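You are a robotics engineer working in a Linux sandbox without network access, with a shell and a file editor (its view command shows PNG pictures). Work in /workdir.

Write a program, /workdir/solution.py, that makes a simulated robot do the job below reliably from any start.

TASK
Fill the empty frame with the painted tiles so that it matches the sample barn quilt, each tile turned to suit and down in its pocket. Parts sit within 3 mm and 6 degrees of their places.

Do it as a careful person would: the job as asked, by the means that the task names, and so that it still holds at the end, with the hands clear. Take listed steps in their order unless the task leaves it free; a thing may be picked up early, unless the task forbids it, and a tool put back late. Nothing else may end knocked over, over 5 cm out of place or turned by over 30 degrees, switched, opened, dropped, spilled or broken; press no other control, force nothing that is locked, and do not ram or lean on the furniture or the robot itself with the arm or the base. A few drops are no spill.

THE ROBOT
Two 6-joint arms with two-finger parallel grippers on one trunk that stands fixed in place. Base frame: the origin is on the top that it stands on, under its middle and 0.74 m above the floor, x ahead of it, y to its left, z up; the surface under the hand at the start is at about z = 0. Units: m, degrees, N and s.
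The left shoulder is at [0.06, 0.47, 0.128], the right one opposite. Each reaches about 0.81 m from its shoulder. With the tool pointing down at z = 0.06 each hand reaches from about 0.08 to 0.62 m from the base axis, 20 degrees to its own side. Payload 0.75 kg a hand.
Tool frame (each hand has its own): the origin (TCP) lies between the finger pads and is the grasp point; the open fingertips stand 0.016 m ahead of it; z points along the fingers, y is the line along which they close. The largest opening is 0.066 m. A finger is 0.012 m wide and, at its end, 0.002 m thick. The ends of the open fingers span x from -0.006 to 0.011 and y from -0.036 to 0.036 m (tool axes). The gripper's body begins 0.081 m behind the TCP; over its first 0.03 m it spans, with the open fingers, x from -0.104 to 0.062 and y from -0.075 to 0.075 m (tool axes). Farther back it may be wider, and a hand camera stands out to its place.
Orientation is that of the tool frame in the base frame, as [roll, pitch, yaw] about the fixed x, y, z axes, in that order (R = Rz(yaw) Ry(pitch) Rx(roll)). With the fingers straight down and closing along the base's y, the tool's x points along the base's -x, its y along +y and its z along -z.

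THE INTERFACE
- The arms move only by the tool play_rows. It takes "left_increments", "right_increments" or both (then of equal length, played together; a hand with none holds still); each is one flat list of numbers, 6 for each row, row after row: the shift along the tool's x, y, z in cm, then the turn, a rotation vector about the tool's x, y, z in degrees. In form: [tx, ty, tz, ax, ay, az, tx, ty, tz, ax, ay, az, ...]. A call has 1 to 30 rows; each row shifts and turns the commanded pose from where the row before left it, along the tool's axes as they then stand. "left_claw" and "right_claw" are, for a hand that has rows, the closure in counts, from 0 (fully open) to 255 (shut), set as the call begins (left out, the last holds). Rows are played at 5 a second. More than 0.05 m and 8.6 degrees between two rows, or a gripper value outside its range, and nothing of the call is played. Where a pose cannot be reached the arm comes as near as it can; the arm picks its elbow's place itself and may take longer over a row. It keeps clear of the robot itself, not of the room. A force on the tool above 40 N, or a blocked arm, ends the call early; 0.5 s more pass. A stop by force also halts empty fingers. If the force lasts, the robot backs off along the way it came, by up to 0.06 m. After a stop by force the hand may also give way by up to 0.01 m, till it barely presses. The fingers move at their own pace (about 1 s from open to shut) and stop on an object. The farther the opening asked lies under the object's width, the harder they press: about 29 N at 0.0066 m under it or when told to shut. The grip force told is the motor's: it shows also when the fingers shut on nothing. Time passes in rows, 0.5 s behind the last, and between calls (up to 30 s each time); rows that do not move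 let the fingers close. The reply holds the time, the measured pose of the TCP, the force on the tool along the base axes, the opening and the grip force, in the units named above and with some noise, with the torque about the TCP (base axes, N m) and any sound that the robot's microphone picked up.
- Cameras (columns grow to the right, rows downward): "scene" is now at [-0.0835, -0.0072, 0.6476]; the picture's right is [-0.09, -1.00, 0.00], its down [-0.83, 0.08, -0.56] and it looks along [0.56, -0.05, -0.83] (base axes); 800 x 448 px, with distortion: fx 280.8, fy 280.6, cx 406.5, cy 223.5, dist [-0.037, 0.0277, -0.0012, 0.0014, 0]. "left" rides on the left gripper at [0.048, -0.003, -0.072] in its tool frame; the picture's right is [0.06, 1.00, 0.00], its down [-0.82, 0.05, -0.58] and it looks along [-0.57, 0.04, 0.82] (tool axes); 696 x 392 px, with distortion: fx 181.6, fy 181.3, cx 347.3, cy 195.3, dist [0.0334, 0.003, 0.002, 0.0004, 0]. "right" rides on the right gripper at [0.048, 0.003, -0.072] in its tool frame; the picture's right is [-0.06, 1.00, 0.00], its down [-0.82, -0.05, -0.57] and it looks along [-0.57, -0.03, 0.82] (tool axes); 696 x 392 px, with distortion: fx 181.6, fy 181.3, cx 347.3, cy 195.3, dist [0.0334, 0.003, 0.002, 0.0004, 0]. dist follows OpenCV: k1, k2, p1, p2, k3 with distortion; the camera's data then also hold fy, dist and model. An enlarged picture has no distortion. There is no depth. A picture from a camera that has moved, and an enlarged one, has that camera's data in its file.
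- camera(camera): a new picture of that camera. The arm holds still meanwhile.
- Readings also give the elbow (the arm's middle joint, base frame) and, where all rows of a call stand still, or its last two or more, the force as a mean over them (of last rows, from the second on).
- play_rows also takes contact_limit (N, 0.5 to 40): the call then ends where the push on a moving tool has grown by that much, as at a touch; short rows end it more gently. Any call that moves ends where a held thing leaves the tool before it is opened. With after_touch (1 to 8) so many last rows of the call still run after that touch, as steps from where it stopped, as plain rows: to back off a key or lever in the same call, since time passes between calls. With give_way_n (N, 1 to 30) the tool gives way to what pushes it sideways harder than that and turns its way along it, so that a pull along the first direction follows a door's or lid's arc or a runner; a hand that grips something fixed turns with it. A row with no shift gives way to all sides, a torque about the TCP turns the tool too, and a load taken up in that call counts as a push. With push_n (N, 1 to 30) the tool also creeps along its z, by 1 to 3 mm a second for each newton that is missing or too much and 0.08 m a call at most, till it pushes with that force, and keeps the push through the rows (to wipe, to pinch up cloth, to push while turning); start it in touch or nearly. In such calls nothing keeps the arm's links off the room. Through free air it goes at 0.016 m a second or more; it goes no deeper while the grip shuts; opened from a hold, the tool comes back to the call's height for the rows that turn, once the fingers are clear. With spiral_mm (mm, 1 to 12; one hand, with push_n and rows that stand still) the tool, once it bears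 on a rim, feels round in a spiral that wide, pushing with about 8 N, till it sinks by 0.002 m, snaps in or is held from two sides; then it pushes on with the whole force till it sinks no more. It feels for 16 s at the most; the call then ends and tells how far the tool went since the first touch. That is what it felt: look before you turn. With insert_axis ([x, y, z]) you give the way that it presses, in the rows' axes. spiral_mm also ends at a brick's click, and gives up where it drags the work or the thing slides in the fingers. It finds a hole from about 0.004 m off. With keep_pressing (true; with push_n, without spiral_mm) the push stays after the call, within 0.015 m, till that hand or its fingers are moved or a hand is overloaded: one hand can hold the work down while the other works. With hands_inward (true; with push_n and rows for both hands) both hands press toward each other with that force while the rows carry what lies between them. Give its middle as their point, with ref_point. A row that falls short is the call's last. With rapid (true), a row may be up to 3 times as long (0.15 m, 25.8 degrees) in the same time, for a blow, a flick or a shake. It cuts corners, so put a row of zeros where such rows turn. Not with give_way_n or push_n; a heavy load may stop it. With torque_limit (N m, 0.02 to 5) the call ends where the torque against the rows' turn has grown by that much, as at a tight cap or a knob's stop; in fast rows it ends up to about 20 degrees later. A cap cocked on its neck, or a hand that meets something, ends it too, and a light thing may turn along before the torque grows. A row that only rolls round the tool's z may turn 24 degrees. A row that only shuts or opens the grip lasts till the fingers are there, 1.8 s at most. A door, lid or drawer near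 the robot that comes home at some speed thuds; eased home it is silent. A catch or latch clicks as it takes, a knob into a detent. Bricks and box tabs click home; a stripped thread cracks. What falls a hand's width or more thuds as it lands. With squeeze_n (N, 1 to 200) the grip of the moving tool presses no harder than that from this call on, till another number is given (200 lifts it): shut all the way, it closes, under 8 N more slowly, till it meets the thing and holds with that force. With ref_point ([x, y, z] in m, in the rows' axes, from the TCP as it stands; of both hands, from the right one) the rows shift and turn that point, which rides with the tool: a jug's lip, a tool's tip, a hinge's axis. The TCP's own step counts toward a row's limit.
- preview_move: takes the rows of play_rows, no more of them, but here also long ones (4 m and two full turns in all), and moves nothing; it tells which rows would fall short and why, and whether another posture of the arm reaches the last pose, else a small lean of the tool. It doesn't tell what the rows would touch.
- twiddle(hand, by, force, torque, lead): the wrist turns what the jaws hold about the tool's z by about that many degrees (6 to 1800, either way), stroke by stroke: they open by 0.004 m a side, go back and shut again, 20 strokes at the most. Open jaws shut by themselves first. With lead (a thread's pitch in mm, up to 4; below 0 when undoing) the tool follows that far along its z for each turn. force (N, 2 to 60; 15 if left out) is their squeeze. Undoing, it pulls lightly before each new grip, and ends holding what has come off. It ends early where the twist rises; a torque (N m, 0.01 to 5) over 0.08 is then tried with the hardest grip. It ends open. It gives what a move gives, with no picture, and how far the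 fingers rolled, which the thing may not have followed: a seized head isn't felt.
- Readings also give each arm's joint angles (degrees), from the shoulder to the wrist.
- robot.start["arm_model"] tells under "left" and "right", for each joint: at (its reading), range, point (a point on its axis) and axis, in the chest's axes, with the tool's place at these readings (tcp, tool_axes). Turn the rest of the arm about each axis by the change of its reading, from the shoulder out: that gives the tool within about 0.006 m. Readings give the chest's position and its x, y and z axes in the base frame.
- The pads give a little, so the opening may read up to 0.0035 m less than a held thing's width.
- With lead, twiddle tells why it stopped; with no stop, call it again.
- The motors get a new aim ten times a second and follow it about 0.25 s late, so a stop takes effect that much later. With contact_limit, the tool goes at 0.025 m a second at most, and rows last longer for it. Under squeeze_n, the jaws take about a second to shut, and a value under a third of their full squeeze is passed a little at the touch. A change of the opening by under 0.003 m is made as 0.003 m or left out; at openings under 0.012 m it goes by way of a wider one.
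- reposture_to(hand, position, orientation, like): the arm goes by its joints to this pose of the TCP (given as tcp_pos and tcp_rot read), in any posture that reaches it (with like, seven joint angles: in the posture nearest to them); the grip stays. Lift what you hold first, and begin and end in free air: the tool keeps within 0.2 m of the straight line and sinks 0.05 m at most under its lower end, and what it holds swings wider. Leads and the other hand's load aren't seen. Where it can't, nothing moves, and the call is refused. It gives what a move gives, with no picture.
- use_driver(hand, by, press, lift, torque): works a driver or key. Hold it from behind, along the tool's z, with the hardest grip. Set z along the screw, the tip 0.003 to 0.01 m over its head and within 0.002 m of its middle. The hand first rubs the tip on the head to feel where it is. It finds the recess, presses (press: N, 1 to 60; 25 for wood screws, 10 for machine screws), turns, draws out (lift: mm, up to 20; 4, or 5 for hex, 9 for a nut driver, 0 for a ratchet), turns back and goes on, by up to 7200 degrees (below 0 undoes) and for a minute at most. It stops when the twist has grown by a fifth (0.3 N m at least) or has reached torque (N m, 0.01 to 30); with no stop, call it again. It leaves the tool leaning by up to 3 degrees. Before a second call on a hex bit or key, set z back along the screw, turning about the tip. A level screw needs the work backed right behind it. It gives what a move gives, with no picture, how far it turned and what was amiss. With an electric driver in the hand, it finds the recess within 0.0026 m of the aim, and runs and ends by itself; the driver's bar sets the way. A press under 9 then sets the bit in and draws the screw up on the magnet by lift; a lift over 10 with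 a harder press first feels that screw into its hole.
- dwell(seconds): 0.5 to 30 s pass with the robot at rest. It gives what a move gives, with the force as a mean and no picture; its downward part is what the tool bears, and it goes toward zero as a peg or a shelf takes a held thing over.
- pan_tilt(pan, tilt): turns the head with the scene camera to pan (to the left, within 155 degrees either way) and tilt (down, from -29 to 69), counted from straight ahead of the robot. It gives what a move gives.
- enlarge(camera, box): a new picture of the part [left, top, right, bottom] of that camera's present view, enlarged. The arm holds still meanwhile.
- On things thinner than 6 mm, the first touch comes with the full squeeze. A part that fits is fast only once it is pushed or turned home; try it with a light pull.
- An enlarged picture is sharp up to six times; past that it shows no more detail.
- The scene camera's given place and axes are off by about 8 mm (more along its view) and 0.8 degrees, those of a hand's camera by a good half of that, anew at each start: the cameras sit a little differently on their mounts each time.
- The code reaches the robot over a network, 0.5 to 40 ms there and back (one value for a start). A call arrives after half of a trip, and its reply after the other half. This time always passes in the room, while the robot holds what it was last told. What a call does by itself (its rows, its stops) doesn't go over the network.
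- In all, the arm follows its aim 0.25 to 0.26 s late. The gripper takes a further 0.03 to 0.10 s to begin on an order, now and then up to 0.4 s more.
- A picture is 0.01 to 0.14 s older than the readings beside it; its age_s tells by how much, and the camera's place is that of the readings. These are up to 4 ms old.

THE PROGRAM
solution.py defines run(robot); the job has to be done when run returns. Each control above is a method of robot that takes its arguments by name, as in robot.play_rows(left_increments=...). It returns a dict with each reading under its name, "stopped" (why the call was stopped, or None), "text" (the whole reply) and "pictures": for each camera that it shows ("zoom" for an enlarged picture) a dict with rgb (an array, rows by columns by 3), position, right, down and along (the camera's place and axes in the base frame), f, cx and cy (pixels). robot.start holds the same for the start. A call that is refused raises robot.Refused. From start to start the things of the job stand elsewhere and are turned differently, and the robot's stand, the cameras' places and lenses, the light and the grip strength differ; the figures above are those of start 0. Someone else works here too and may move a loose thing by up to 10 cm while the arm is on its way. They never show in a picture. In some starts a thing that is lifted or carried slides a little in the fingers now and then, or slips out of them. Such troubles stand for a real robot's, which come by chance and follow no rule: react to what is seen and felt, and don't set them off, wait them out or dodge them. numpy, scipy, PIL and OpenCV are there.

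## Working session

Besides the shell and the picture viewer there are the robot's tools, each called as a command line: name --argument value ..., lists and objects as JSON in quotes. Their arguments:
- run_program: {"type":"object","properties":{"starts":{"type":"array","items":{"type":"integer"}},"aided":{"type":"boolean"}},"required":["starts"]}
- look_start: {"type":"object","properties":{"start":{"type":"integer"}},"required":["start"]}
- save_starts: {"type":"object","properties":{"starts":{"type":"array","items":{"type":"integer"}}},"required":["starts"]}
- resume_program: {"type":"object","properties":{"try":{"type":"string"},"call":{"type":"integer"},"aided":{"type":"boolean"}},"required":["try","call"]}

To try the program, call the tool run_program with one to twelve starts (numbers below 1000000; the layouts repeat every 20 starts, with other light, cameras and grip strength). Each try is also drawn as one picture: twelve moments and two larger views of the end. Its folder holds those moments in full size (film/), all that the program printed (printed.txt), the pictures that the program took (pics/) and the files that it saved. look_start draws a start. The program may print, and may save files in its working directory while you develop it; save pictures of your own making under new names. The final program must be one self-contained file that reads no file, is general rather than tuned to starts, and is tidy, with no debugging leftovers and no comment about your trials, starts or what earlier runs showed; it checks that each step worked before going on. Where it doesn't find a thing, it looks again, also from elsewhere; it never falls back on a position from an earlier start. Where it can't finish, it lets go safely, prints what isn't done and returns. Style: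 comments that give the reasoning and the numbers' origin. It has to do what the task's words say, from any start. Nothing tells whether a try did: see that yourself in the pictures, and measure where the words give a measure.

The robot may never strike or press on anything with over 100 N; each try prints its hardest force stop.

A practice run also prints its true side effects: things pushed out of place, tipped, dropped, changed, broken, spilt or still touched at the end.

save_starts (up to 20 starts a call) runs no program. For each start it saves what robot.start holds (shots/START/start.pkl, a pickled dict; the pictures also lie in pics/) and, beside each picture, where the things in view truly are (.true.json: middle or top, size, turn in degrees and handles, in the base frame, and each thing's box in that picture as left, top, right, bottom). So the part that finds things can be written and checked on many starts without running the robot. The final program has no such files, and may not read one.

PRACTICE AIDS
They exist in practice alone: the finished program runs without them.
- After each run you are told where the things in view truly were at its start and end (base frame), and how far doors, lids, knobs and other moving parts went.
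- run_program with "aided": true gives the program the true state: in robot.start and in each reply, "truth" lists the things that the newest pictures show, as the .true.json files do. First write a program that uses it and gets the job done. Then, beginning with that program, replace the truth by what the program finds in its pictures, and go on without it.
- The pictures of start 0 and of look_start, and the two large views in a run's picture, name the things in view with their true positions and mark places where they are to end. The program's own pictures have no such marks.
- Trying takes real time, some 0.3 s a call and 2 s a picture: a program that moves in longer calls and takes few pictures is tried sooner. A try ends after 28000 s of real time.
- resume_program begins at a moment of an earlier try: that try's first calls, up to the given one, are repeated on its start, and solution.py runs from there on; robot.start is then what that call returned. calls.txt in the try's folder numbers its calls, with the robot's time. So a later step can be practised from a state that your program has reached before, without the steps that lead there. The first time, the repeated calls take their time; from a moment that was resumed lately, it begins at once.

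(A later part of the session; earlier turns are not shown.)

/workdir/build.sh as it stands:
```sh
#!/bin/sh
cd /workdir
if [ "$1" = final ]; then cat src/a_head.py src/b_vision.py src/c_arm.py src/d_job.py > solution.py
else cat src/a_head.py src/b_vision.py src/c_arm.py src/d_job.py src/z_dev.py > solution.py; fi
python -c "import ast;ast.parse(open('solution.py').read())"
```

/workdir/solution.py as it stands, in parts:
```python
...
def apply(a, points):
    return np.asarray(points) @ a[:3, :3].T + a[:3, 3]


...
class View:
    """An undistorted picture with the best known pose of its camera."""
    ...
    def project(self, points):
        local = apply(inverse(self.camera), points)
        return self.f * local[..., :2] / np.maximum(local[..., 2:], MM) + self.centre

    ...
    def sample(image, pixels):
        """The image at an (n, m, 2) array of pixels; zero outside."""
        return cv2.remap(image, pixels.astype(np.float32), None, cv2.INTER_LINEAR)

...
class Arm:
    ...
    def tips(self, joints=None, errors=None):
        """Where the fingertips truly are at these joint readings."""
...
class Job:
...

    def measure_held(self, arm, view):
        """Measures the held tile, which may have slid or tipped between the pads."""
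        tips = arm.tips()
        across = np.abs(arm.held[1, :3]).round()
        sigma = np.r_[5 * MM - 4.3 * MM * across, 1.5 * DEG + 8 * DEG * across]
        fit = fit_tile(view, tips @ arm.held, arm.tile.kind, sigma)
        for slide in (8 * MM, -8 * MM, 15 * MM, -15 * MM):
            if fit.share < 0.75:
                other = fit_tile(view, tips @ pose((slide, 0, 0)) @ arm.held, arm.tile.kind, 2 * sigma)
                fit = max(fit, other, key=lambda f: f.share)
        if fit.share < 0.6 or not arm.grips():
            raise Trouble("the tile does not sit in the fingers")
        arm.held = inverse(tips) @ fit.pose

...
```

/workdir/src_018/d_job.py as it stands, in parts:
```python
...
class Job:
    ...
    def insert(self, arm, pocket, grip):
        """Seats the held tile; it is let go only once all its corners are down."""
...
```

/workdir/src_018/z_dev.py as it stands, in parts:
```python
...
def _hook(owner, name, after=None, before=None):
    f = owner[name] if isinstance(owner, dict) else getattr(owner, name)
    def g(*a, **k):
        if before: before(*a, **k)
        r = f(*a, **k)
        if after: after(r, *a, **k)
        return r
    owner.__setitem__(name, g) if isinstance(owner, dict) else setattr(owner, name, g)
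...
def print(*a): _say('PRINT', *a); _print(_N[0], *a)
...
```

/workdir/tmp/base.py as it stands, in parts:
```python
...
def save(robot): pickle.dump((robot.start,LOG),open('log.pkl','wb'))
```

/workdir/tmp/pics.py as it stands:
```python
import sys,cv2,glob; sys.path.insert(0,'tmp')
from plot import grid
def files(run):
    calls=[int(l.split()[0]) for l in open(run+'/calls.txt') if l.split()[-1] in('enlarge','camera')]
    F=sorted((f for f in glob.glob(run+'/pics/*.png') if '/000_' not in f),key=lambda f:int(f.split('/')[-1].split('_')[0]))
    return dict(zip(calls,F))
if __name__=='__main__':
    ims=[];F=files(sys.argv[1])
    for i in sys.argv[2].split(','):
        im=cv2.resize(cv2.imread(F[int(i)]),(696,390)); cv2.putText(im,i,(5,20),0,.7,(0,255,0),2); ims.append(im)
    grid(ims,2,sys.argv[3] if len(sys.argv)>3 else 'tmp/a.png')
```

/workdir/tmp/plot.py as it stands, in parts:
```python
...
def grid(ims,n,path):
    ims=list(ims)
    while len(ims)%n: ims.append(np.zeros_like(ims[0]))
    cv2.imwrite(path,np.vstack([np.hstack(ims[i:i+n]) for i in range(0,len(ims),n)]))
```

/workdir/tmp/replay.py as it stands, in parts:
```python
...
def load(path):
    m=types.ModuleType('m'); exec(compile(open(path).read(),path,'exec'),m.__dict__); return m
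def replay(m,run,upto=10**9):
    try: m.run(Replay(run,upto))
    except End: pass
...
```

resume_program --try "020_start99" --call 261

```text
start 99: the program ran to its end; ended at 519 s after 6 calls; force stops 0; side effects: none; picture: runs/022_start99/film.png
truly, at the start (base frame, m): pink and yellow tile middle [0.282, 0.272, 0.018], turned 38.0 degrees; pink and yellow tile middle [0.211, 0.158, 0.018], turned 7.0 degrees; pink and yellow tile middle [0.441, -0.441, 0.018], turned -118.0 degrees; pink and yellow tile middle [0.486, -0.152, 0.018], turned -28.0 degrees; teal and cream tile middle [0.315, 0.115, 0.018], turned -161.0 degrees; teal and cream tile middle [0.476, 0.028, 0.018], turned 5.0 degrees; teal and cream tile middle [0.495, -0.22, 0.018], turned -96.0 degrees; teal and cream tile middle [0.196, -0.34, 0.018], turned -50.0 degrees; blue and cream tile middle [0.204, -0.229, 0.018], turned 116.0 degrees; blue and cream tile middle [0.187, 0.233, 0.017], turned 162.0 degrees; blue and cream tile middle [0.381, -0.328, 0.018], turned -59.0 degrees; blue and cream tile middle [0.185, 0.078, 0.016], turned -179.0 degrees; red and cream tile middle [0.478, 0.172, 0.018], turned 59.0 degrees; red and cream tile middle [0.49, -0.319, 0.018], turned 106.0 degrees; red and cream tile middle [0.221, -0.417, 0.018], turned 89.0 degrees; red and cream tile middle [0.422, -0.239, 0.018], turned -177.0 degrees
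truly, at the end (base frame, m): pink and yellow tile middle [0.34, -0.053, 0.024], turned 90.0 degrees; pink and yellow tile middle [0.295, -0.053, 0.024], turned 180.0 degrees; pink and yellow tile middle [0.34, -0.096, 0.024], turned 0.0 degrees; pink and yellow tile middle [0.314, -0.434, 0.018], turned 179.0 degrees; teal and cream tile middle [0.315, 0.115, 0.018], turned -161.0 degrees; teal and cream tile middle [0.34, -0.009, 0.024], turned 90.0 degrees; teal and cream tile middle [0.384, -0.097, 0.024], turned 0.0 degrees; teal and cream tile middle [0.196, -0.339, 0.018], turned -50.0 degrees; blue and cream tile middle [0.204, -0.229, 0.018], turned 116.0 degrees; blue and cream tile middle [0.296, -0.009, 0.024], turned 0.0 degrees; blue and cream tile middle [0.384, -0.053, 0.024], turned -90.0 degrees; blue and cream tile middle [0.34, -0.141, 0.024], turned 180.0 degrees; red and cream tile middle [0.478, 0.172, 0.018], turned 59.0 degrees; red and cream tile middle [0.384, -0.009, 0.024], turned 180.0 degrees; red and cream tile middle [0.384, -0.141, 0.024], turned 90.0 degrees; red and cream tile middle [0.422, -0.239, 0.018], turned -177.0 degrees
```

```bash
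cd /workdir && ./build.sh final && md5sum solution.py && ls -d runs/02[1-9]* && ls runs/021*/pics | tail -14
```

```text
ea5b87f23ed7ab0b2f2b3860a680fa3e  solution.py
runs/021_start99
runs/022_start99
281_zoom.json
281_zoom.png
282_zoom.json
282_zoom.png
283_zoom.json
283_zoom.png
284_zoom.json
284_zoom.png
285_zoom.json
285_zoom.png
286_zoom.json
286_zoom.png
287_zoom.json
287_zoom.png
```

```bash
cd /workdir && md5sum solution.py tmp/final_019.py && ls runs/022_start99/pics/*.png | tail -7 && python - <<'E'
from PIL import Image
import glob
rows=[]
for r in ('021_start99','022_start99'):
    fs=sorted(glob.glob(f'runs/{r}/pics/*_zoom.png'))[-6:]
    rows.append([Image.open(f).convert('RGB') for f in (fs[0],fs[4])])
w,h=rows[0][0].size
c=Image.new('RGB',(2*w,2*h))
for i,row in enumerate(rows):
    for j,im in enumerate(row): c.paste(im,(j*w,i*h))
c.save('tmp/close.png')
E
```

```text
ea5b87f23ed7ab0b2f2b3860a680fa3e  solution.py
ea5b87f23ed7ab0b2f2b3860a680fa3e  tmp/final_019.py
runs/022_start99/pics/303_zoom.png
runs/022_start99/pics/304_zoom.png
runs/022_start99/pics/305_zoom.png
runs/022_start99/pics/306_zoom.png
runs/022_start99/pics/307_zoom.png
runs/022_start99/pics/308_zoom.png
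runs/022_start99/pics/309_zoom.png
```

View /workdir/tmp/close.png

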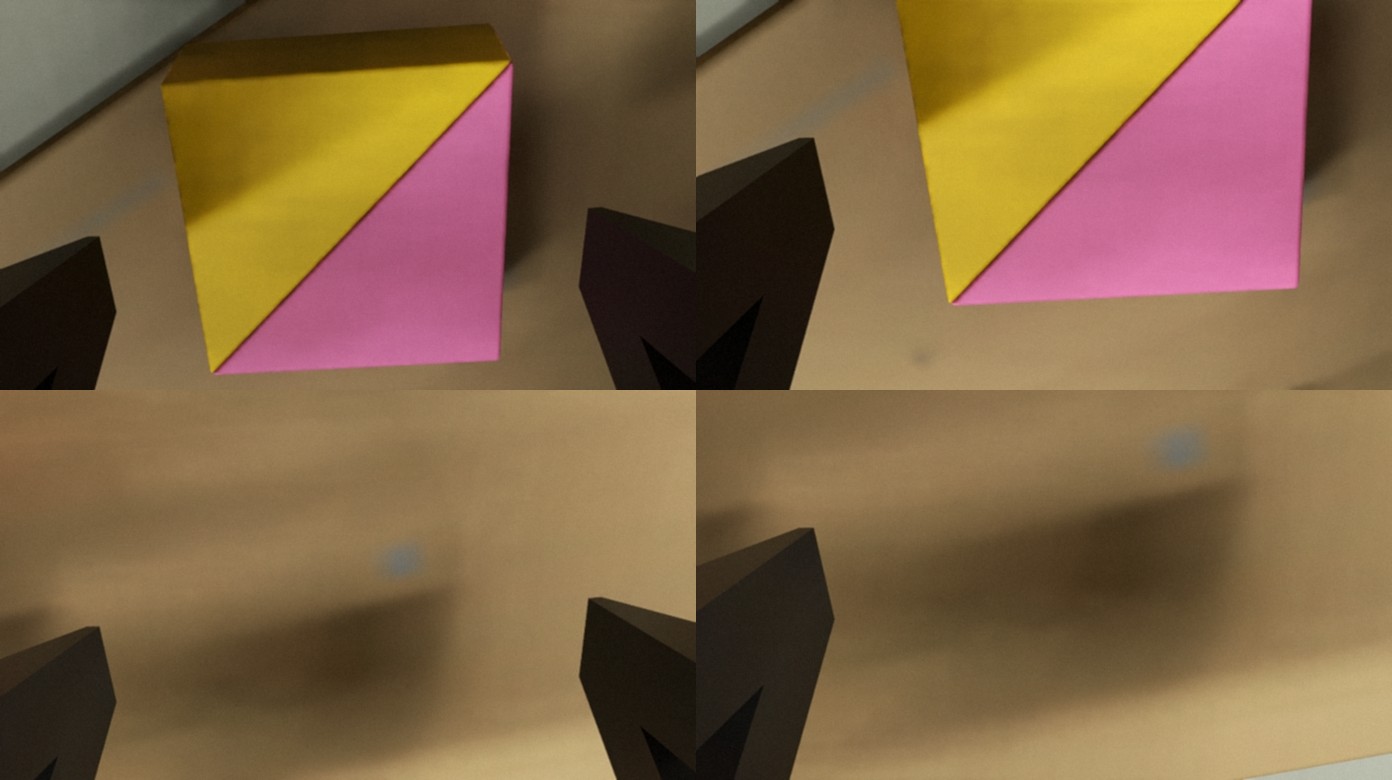

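```bash
cd /workdir && cat > tmp/grain0.py <<'E'
import sys,cv2,glob,numpy as np
sys.path.insert(0,'tmp')
from pics import files
def enh(f,box=None,s1=1.5,s2=10,g=2500):
    im=cv2.imread(f).astype(np.float32)
    if box: 
        im=im[box[1]:box[3],box[0]:box[2]]; im=cv2.resize(im,(390,390),interpolation=cv2.INTER_CUBIC)
    l=np.log(im.sum(-1)+10)
    d=cv2.GaussianBlur(l,(0,0),s1)-cv2.GaussianBlur(l,(0,0),s2)
    return np.hstack([im,np.repeat(np.clip(128+g*d,0,255)[...,None],3,-1)]).astype(np.uint8)
fs=sorted(glob.glob('runs/021_start99/pics/*_zoom.png'))[-6:]
F=files('runs/020_start99'); G=files('runs/019_start92')
a=enh(fs[0],(140,0,530,390),3,14,5000)
b=enh(F[242],(270,160,420,310),3,14,5000)
c=enh(F[261],(275,155,425,305),3,14,5000)
d=enh(F[267],(270,170,430,330),3,14,5000)
e=enh(G[180],(240,130,410,300),3,14,5000)
f=enh(G[198],(275,140,435,300),3,14,5000)
cv2.imwrite('tmp/a.png',np.vstack([np.hstack([a,b]),np.hstack([c,d]),np.hstack([e,f])]))
E
python tmp/grain0.py
```

```text
/workdir/tmp/grain0.py:8: RuntimeWarning: invalid value encountered in log
  l=np.log(im.sum(-1)+10)
/workdir/tmp/grain0.py:10: RuntimeWarning: invalid value encountered in cast
  return np.hstack([im,np.repeat(np.clip(128+g*d,0,255)[...,None],3,-1)]).astype(np.uint8)
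```

View /workdir/tmp/a.png

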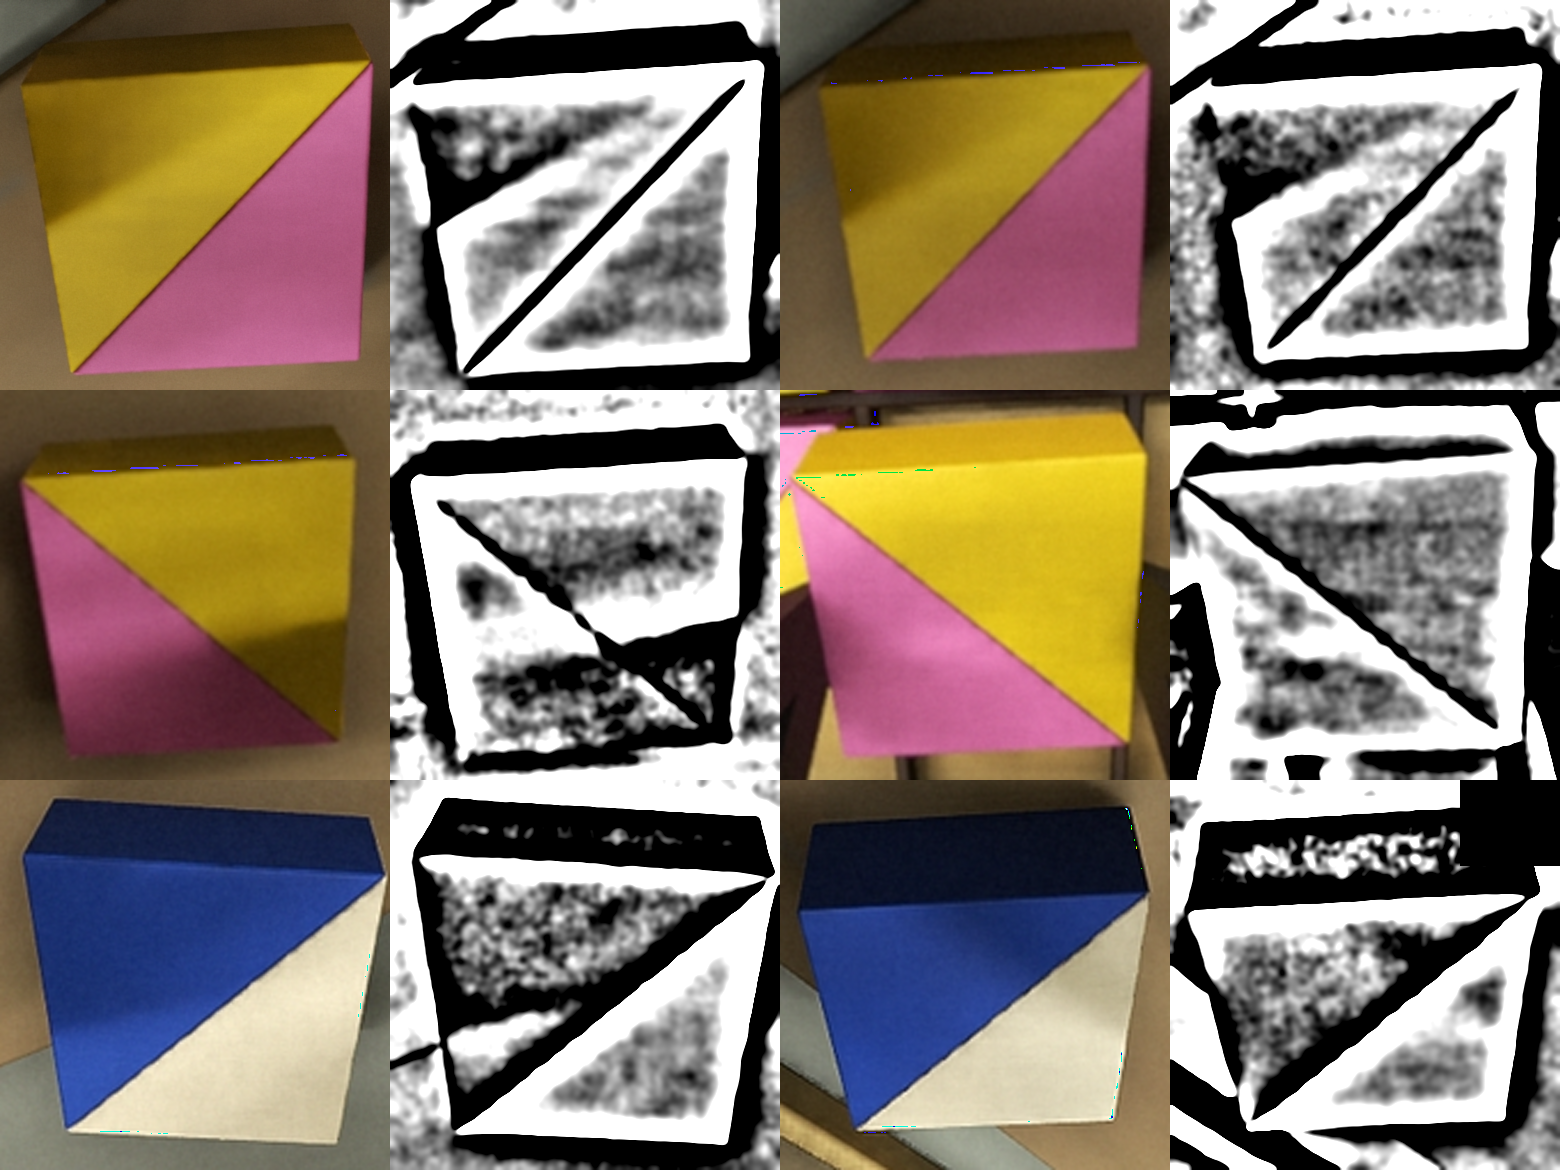

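```bash
cd /workdir && cat tmp/replay.py; cat tmp/plot.py | head -20
```

```text
"""replay.py RUN [old]: feeds the recorded replies to the present (or that run's) program."""
import sys,pickle,cv2,numpy as np,types; sys.path.insert(0,'tmp')
from pics import files
class End(BaseException): pass
class Replay:
    class Refused(Exception): pass
    def __init__(s,run,upto=10**9):
        s.start,s.log=pickle.load(open(run+'/log.pkl','rb')); s.F=files(run); s.n=0; s.upto=upto
    def __getattr__(s,name):
        def call(**kw):
            if s.n>=min(len(s.log),s.upto): raise End()
            n,k,r=s.log[s.n]; s.n+=1
            if n!=name or (name=='play_rows' and [a for a in k if 'incr' in a]!=[a for a in kw if 'incr' in a]): print('diverged at',s.n,n,name); raise End()
            r=dict(r); r['pictures']={a:dict(p,rgb=cv2.imread(s.F[s.n])[...,::-1].copy()) for a,p in r['pictures'].items()}
            return r
        return call
def load(path):
    m=types.ModuleType('m'); exec(compile(open(path).read(),path,'exec'),m.__dict__); return m
def replay(m,run,upto=10**9):
    try: m.run(Replay(run,upto))
    except End: pass
if __name__=='__main__':
    m=load(sys.argv[1]+'/solution.py' if 'old' in sys.argv else 'solution.py'); replay(m,sys.argv[1]); open('tmp/trace.txt','w').write('\n'.join(m._OUT))
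import cv2,numpy as np
def scat(series,title='',W=480,H=380,lim=None):
    im=np.full((H,W,3),255,np.uint8)
    X=np.concatenate([s[0] for s in series]);Y=np.concatenate([s[1] for s in series])
    x0,x1,y0,y1=lim or (X.min(),X.max(),Y.min(),Y.max())
    dx=(x1-x0)*.05+1e-9;dy=(y1-y0)*.05+1e-9;x0-=dx;x1+=dx;y0-=dy;y1+=dy
    P=lambda x,y:(int((x-x0)/(x1-x0)*W),int(H-(y-y0)/(y1-y0)*H))
    def ticks(a,b):
        s=10**np.floor(np.log10((b-a)/4)); s*= 5 if (b-a)/s>20 else 2 if (b-a)/s>8 else 1
        return np.arange(np.ceil(a/s)*s,b,s)
    for t in ticks(x0,x1): cv2.line(im,P(t,y0),P(t,y1),(220,220,220) if abs(t)>1e-9 else (120,120,120)); cv2.putText(im,'%g'%round(t,4),(P(t,y0)[0],H-3),0,.4,(0,0,0))
    for t in ticks(y0,y1): cv2.line(im,P(x0,t),P(x1,t),(220,220,220) if abs(t)>1e-9 else (120,120,120)); cv2.putText(im,'%g'%round(t,4),(2,P(x0,t)[1]),0,.4,(0,0,0))
    for s,c in zip(series,[(200,0,0),(0,0,220),(0,150,0),(0,150,200),(150,0,150),(0,0,0)]*3):
        for x,y in zip(*s): cv2.circle(im,P(x,y),2,c,-1)
    cv2.putText(im,title,(40,15),0,.5,(0,0,0)); cv2.rectangle(im,(0,0),(W-1,H-1),(0,0,0)); return im
def grid(ims,n,path):
    ims=list(ims)
    while len(ims)%n: ims.append(np.zeros_like(ims[0]))
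    cv2.imwrite(path,np.vstack([np.hstack(ims[i:i+n]) for i in range(0,len(ims),n)]))
```

```bash
cd /workdir && mkdir -p tmp/tops && cat > tmp/tops.py <<'E'
"""Collects rectified tile tops (tile's own frame) from recorded dev runs."""
import sys,pickle,cv2,numpy as np; sys.path.insert(0,'tmp')
from replay import load,replay
for run in sys.argv[1:]:
    m=load(run+'/solution.py'); out=[]; last={}
    init=m.View.__init__
    def vinit(s,picture,camera,init=init): init(s,picture,camera); s.raw=picture['rgb']; last['v']=s
    m.View.__init__=vinit
    g=(np.arange(160)-79.5)*0.25e-3
    X,Y=np.meshgrid(g,g); P=np.dstack([X,Y,0*X])
    def grab(tile,placed,what):
        v=last['v']; px=v.project(m.apply(placed,P))
        out.append((tile.kind,what,id(tile),v.sample(v.raw.astype(np.float32),px),v.sample(v.free,px)>.99,m._N[0]))
    m._hook(m.Job,'refind',lambda r,s,a,t,search: grab(t,t.pose,'far' if search else 'near'))
    m._hook(m.Job,'measure_held',lambda r,s,a,v: grab(a.tile,a.tips()@a.held,'held'))
    replay(m,run); print(run,len(out))
    pickle.dump(out,open('tmp/tops/'+run.split('/')[-1]+'.pkl','wb'))
E
(python tmp/tops.py runs/018_start32 runs/018_start33 runs/018_start34 | grep runs/ & python tmp/tops.py runs/018_start35 runs/018_start38 runs/018_start74 | grep runs/; wait)
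cat > tmp/grain1.py <<'E'
import sys,pickle,glob,cv2,numpy as np; sys.path.insert(0,'tmp')
from plot import grid
g=(np.arange(160)-79.5)*0.25; X,Y=np.meshgrid(g,g)
halves=[(np.maximum(abs(X),abs(Y))<18.5)&(s*(X+Y)>2) for s in (1,-1)]
def detail(rgb,free,s1=1.2,s2=8):
    l=np.log(rgb.sum(-1)+10); d=np.zeros_like(l); w=np.zeros_like(l)
    for h in halves:
        k=(h&free&(rgb.max(-1)<250)).astype(np.float32)
        b=lambda s: cv2.GaussianBlur(l*k,(0,0),s)/(cv2.GaussianBlur(k,(0,0),s)+1e-6)
        d+=np.clip(b(s1)-b(s2),-.02,.02)*k; w+=k
    return d,w
if __name__=='__main__':
    ims=[]
    for f in sorted(glob.glob('tmp/tops/*.pkl')):
        T=pickle.load(open(f,'rb'))
        for kind in ('red','teal','blue','pink'):
            D=[detail(t[3],t[4]) for t in T if t[0]==kind and t[1]!='far']
            a=sum(d for d,w in D)/(sum(w for d,w in D)+1e-6)
            im=cv2.cvtColor(cv2.resize(np.clip(128+a*20000,0,255).astype(np.uint8),(190,190)),cv2.COLOR_GRAY2BGR)
            cv2.putText(im,f[-6:-4]+kind,(3,12),0,.45,(0,255,0)); ims.append(im)
    grid(ims,8,'tmp/a.png')
E
python tmp/grain1.py
```

```text
runs/018_start32 73
runs/018_start33 70
runs/018_start34 71
runs/018_start35 75
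runs/018_start38 67
runs/018_start74 68
```

View /workdir/tmp/a.png

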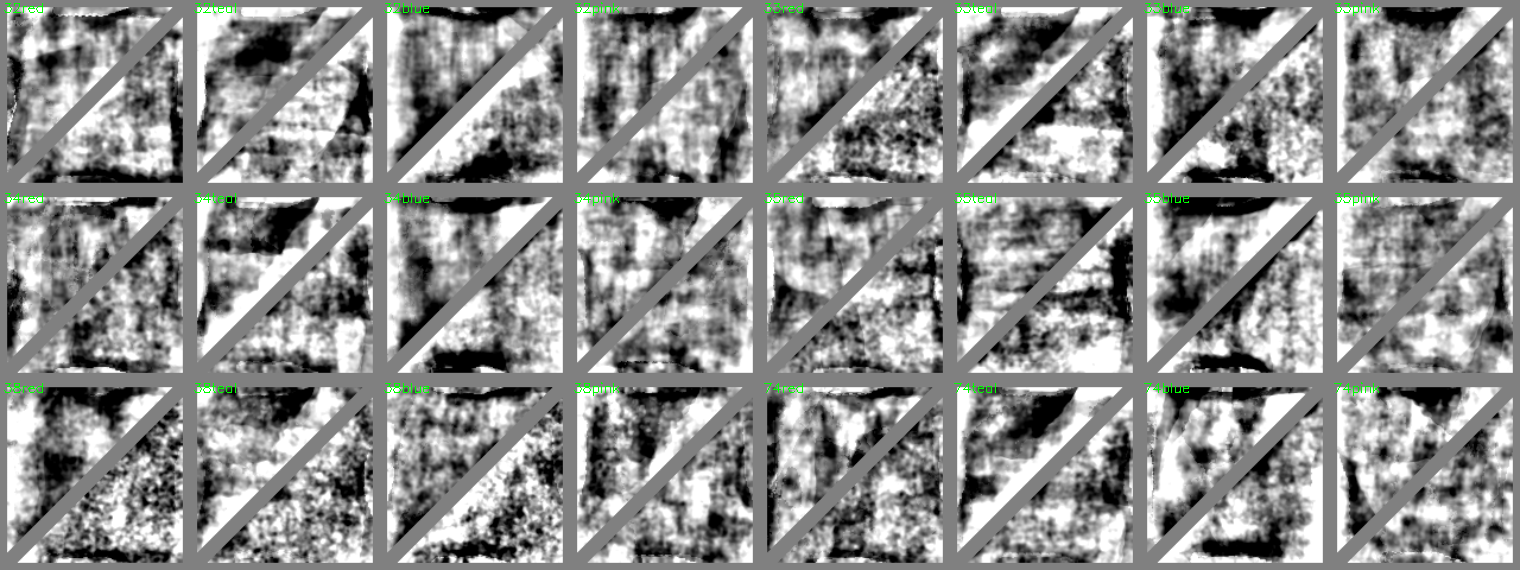

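```bash
cd /workdir && cat > tmp/grain2.py <<'E'
import sys,pickle,glob,cv2,numpy as np; sys.path.insert(0,'tmp')
from plot import grid
from grain1 import detail
ims=[]
for f in ('tmp/tops/018_start32.pkl','tmp/tops/018_start35.pkl'):
    T=pickle.load(open(f,'rb'))
    for kind in ('red','teal','blue','pink'):
        ids=list(dict.fromkeys(t[2] for t in T if t[0]==kind and t[1]=='held'))[:4]
        for i in ids:
            D=[detail(t[3],t[4],1.2,5) for t in T if t[2]==i and t[0]==kind]
            a=sum(d for d,w in D)/(sum(w for d,w in D)+1e-6)
            im=cv2.cvtColor(cv2.resize(np.clip(128+a*14000,0,255).astype(np.uint8),(190,190)),cv2.COLOR_GRAY2BGR)
            cv2.putText(im,f[-6:-4]+kind+' %d'%len(D),(3,12),0,.45,(0,255,0)); ims.append(im)
grid(ims,8,'tmp/a.png')
E
python tmp/grain2.py
```

```text
(no output)
```

View /workdir/tmp/a.png

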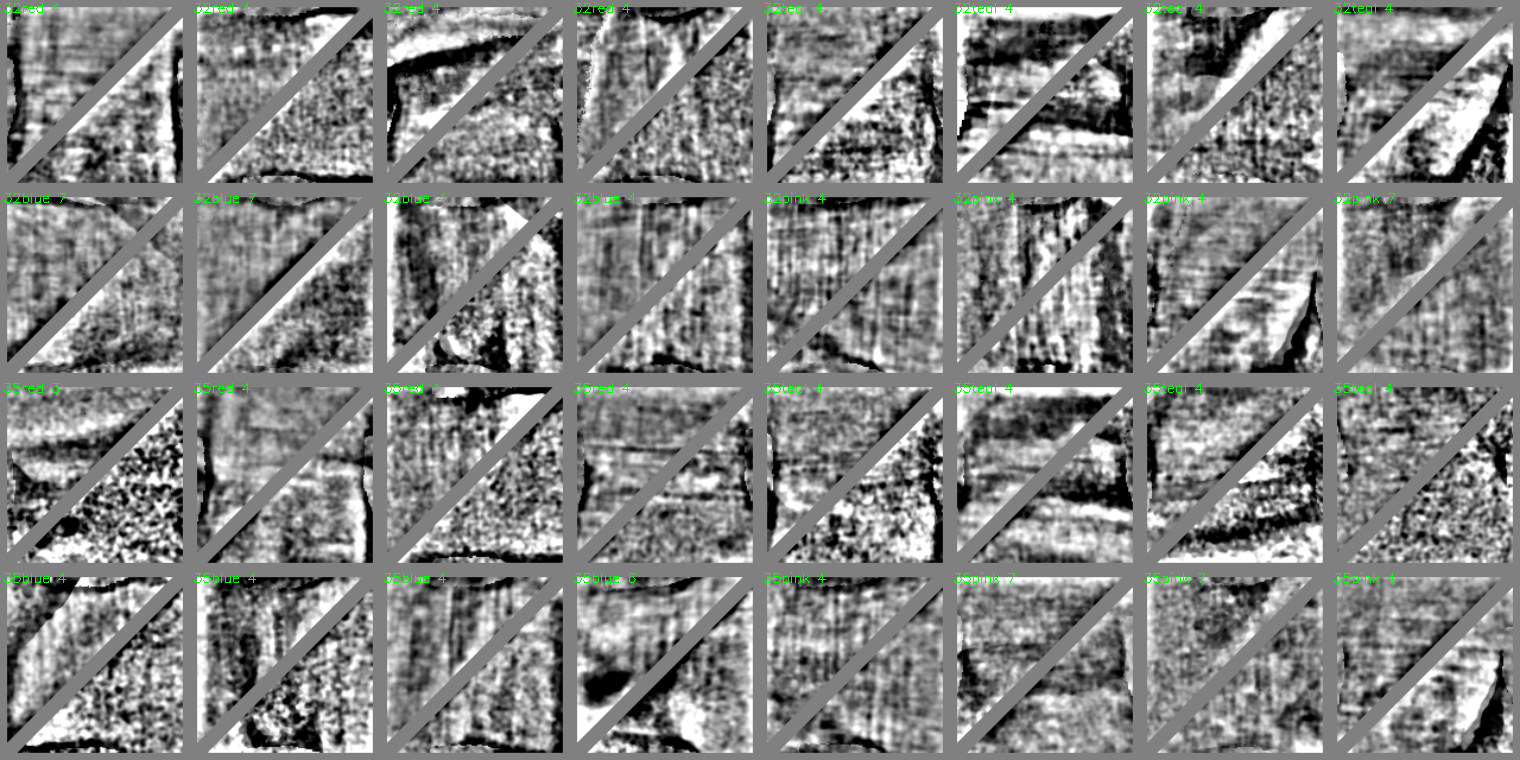

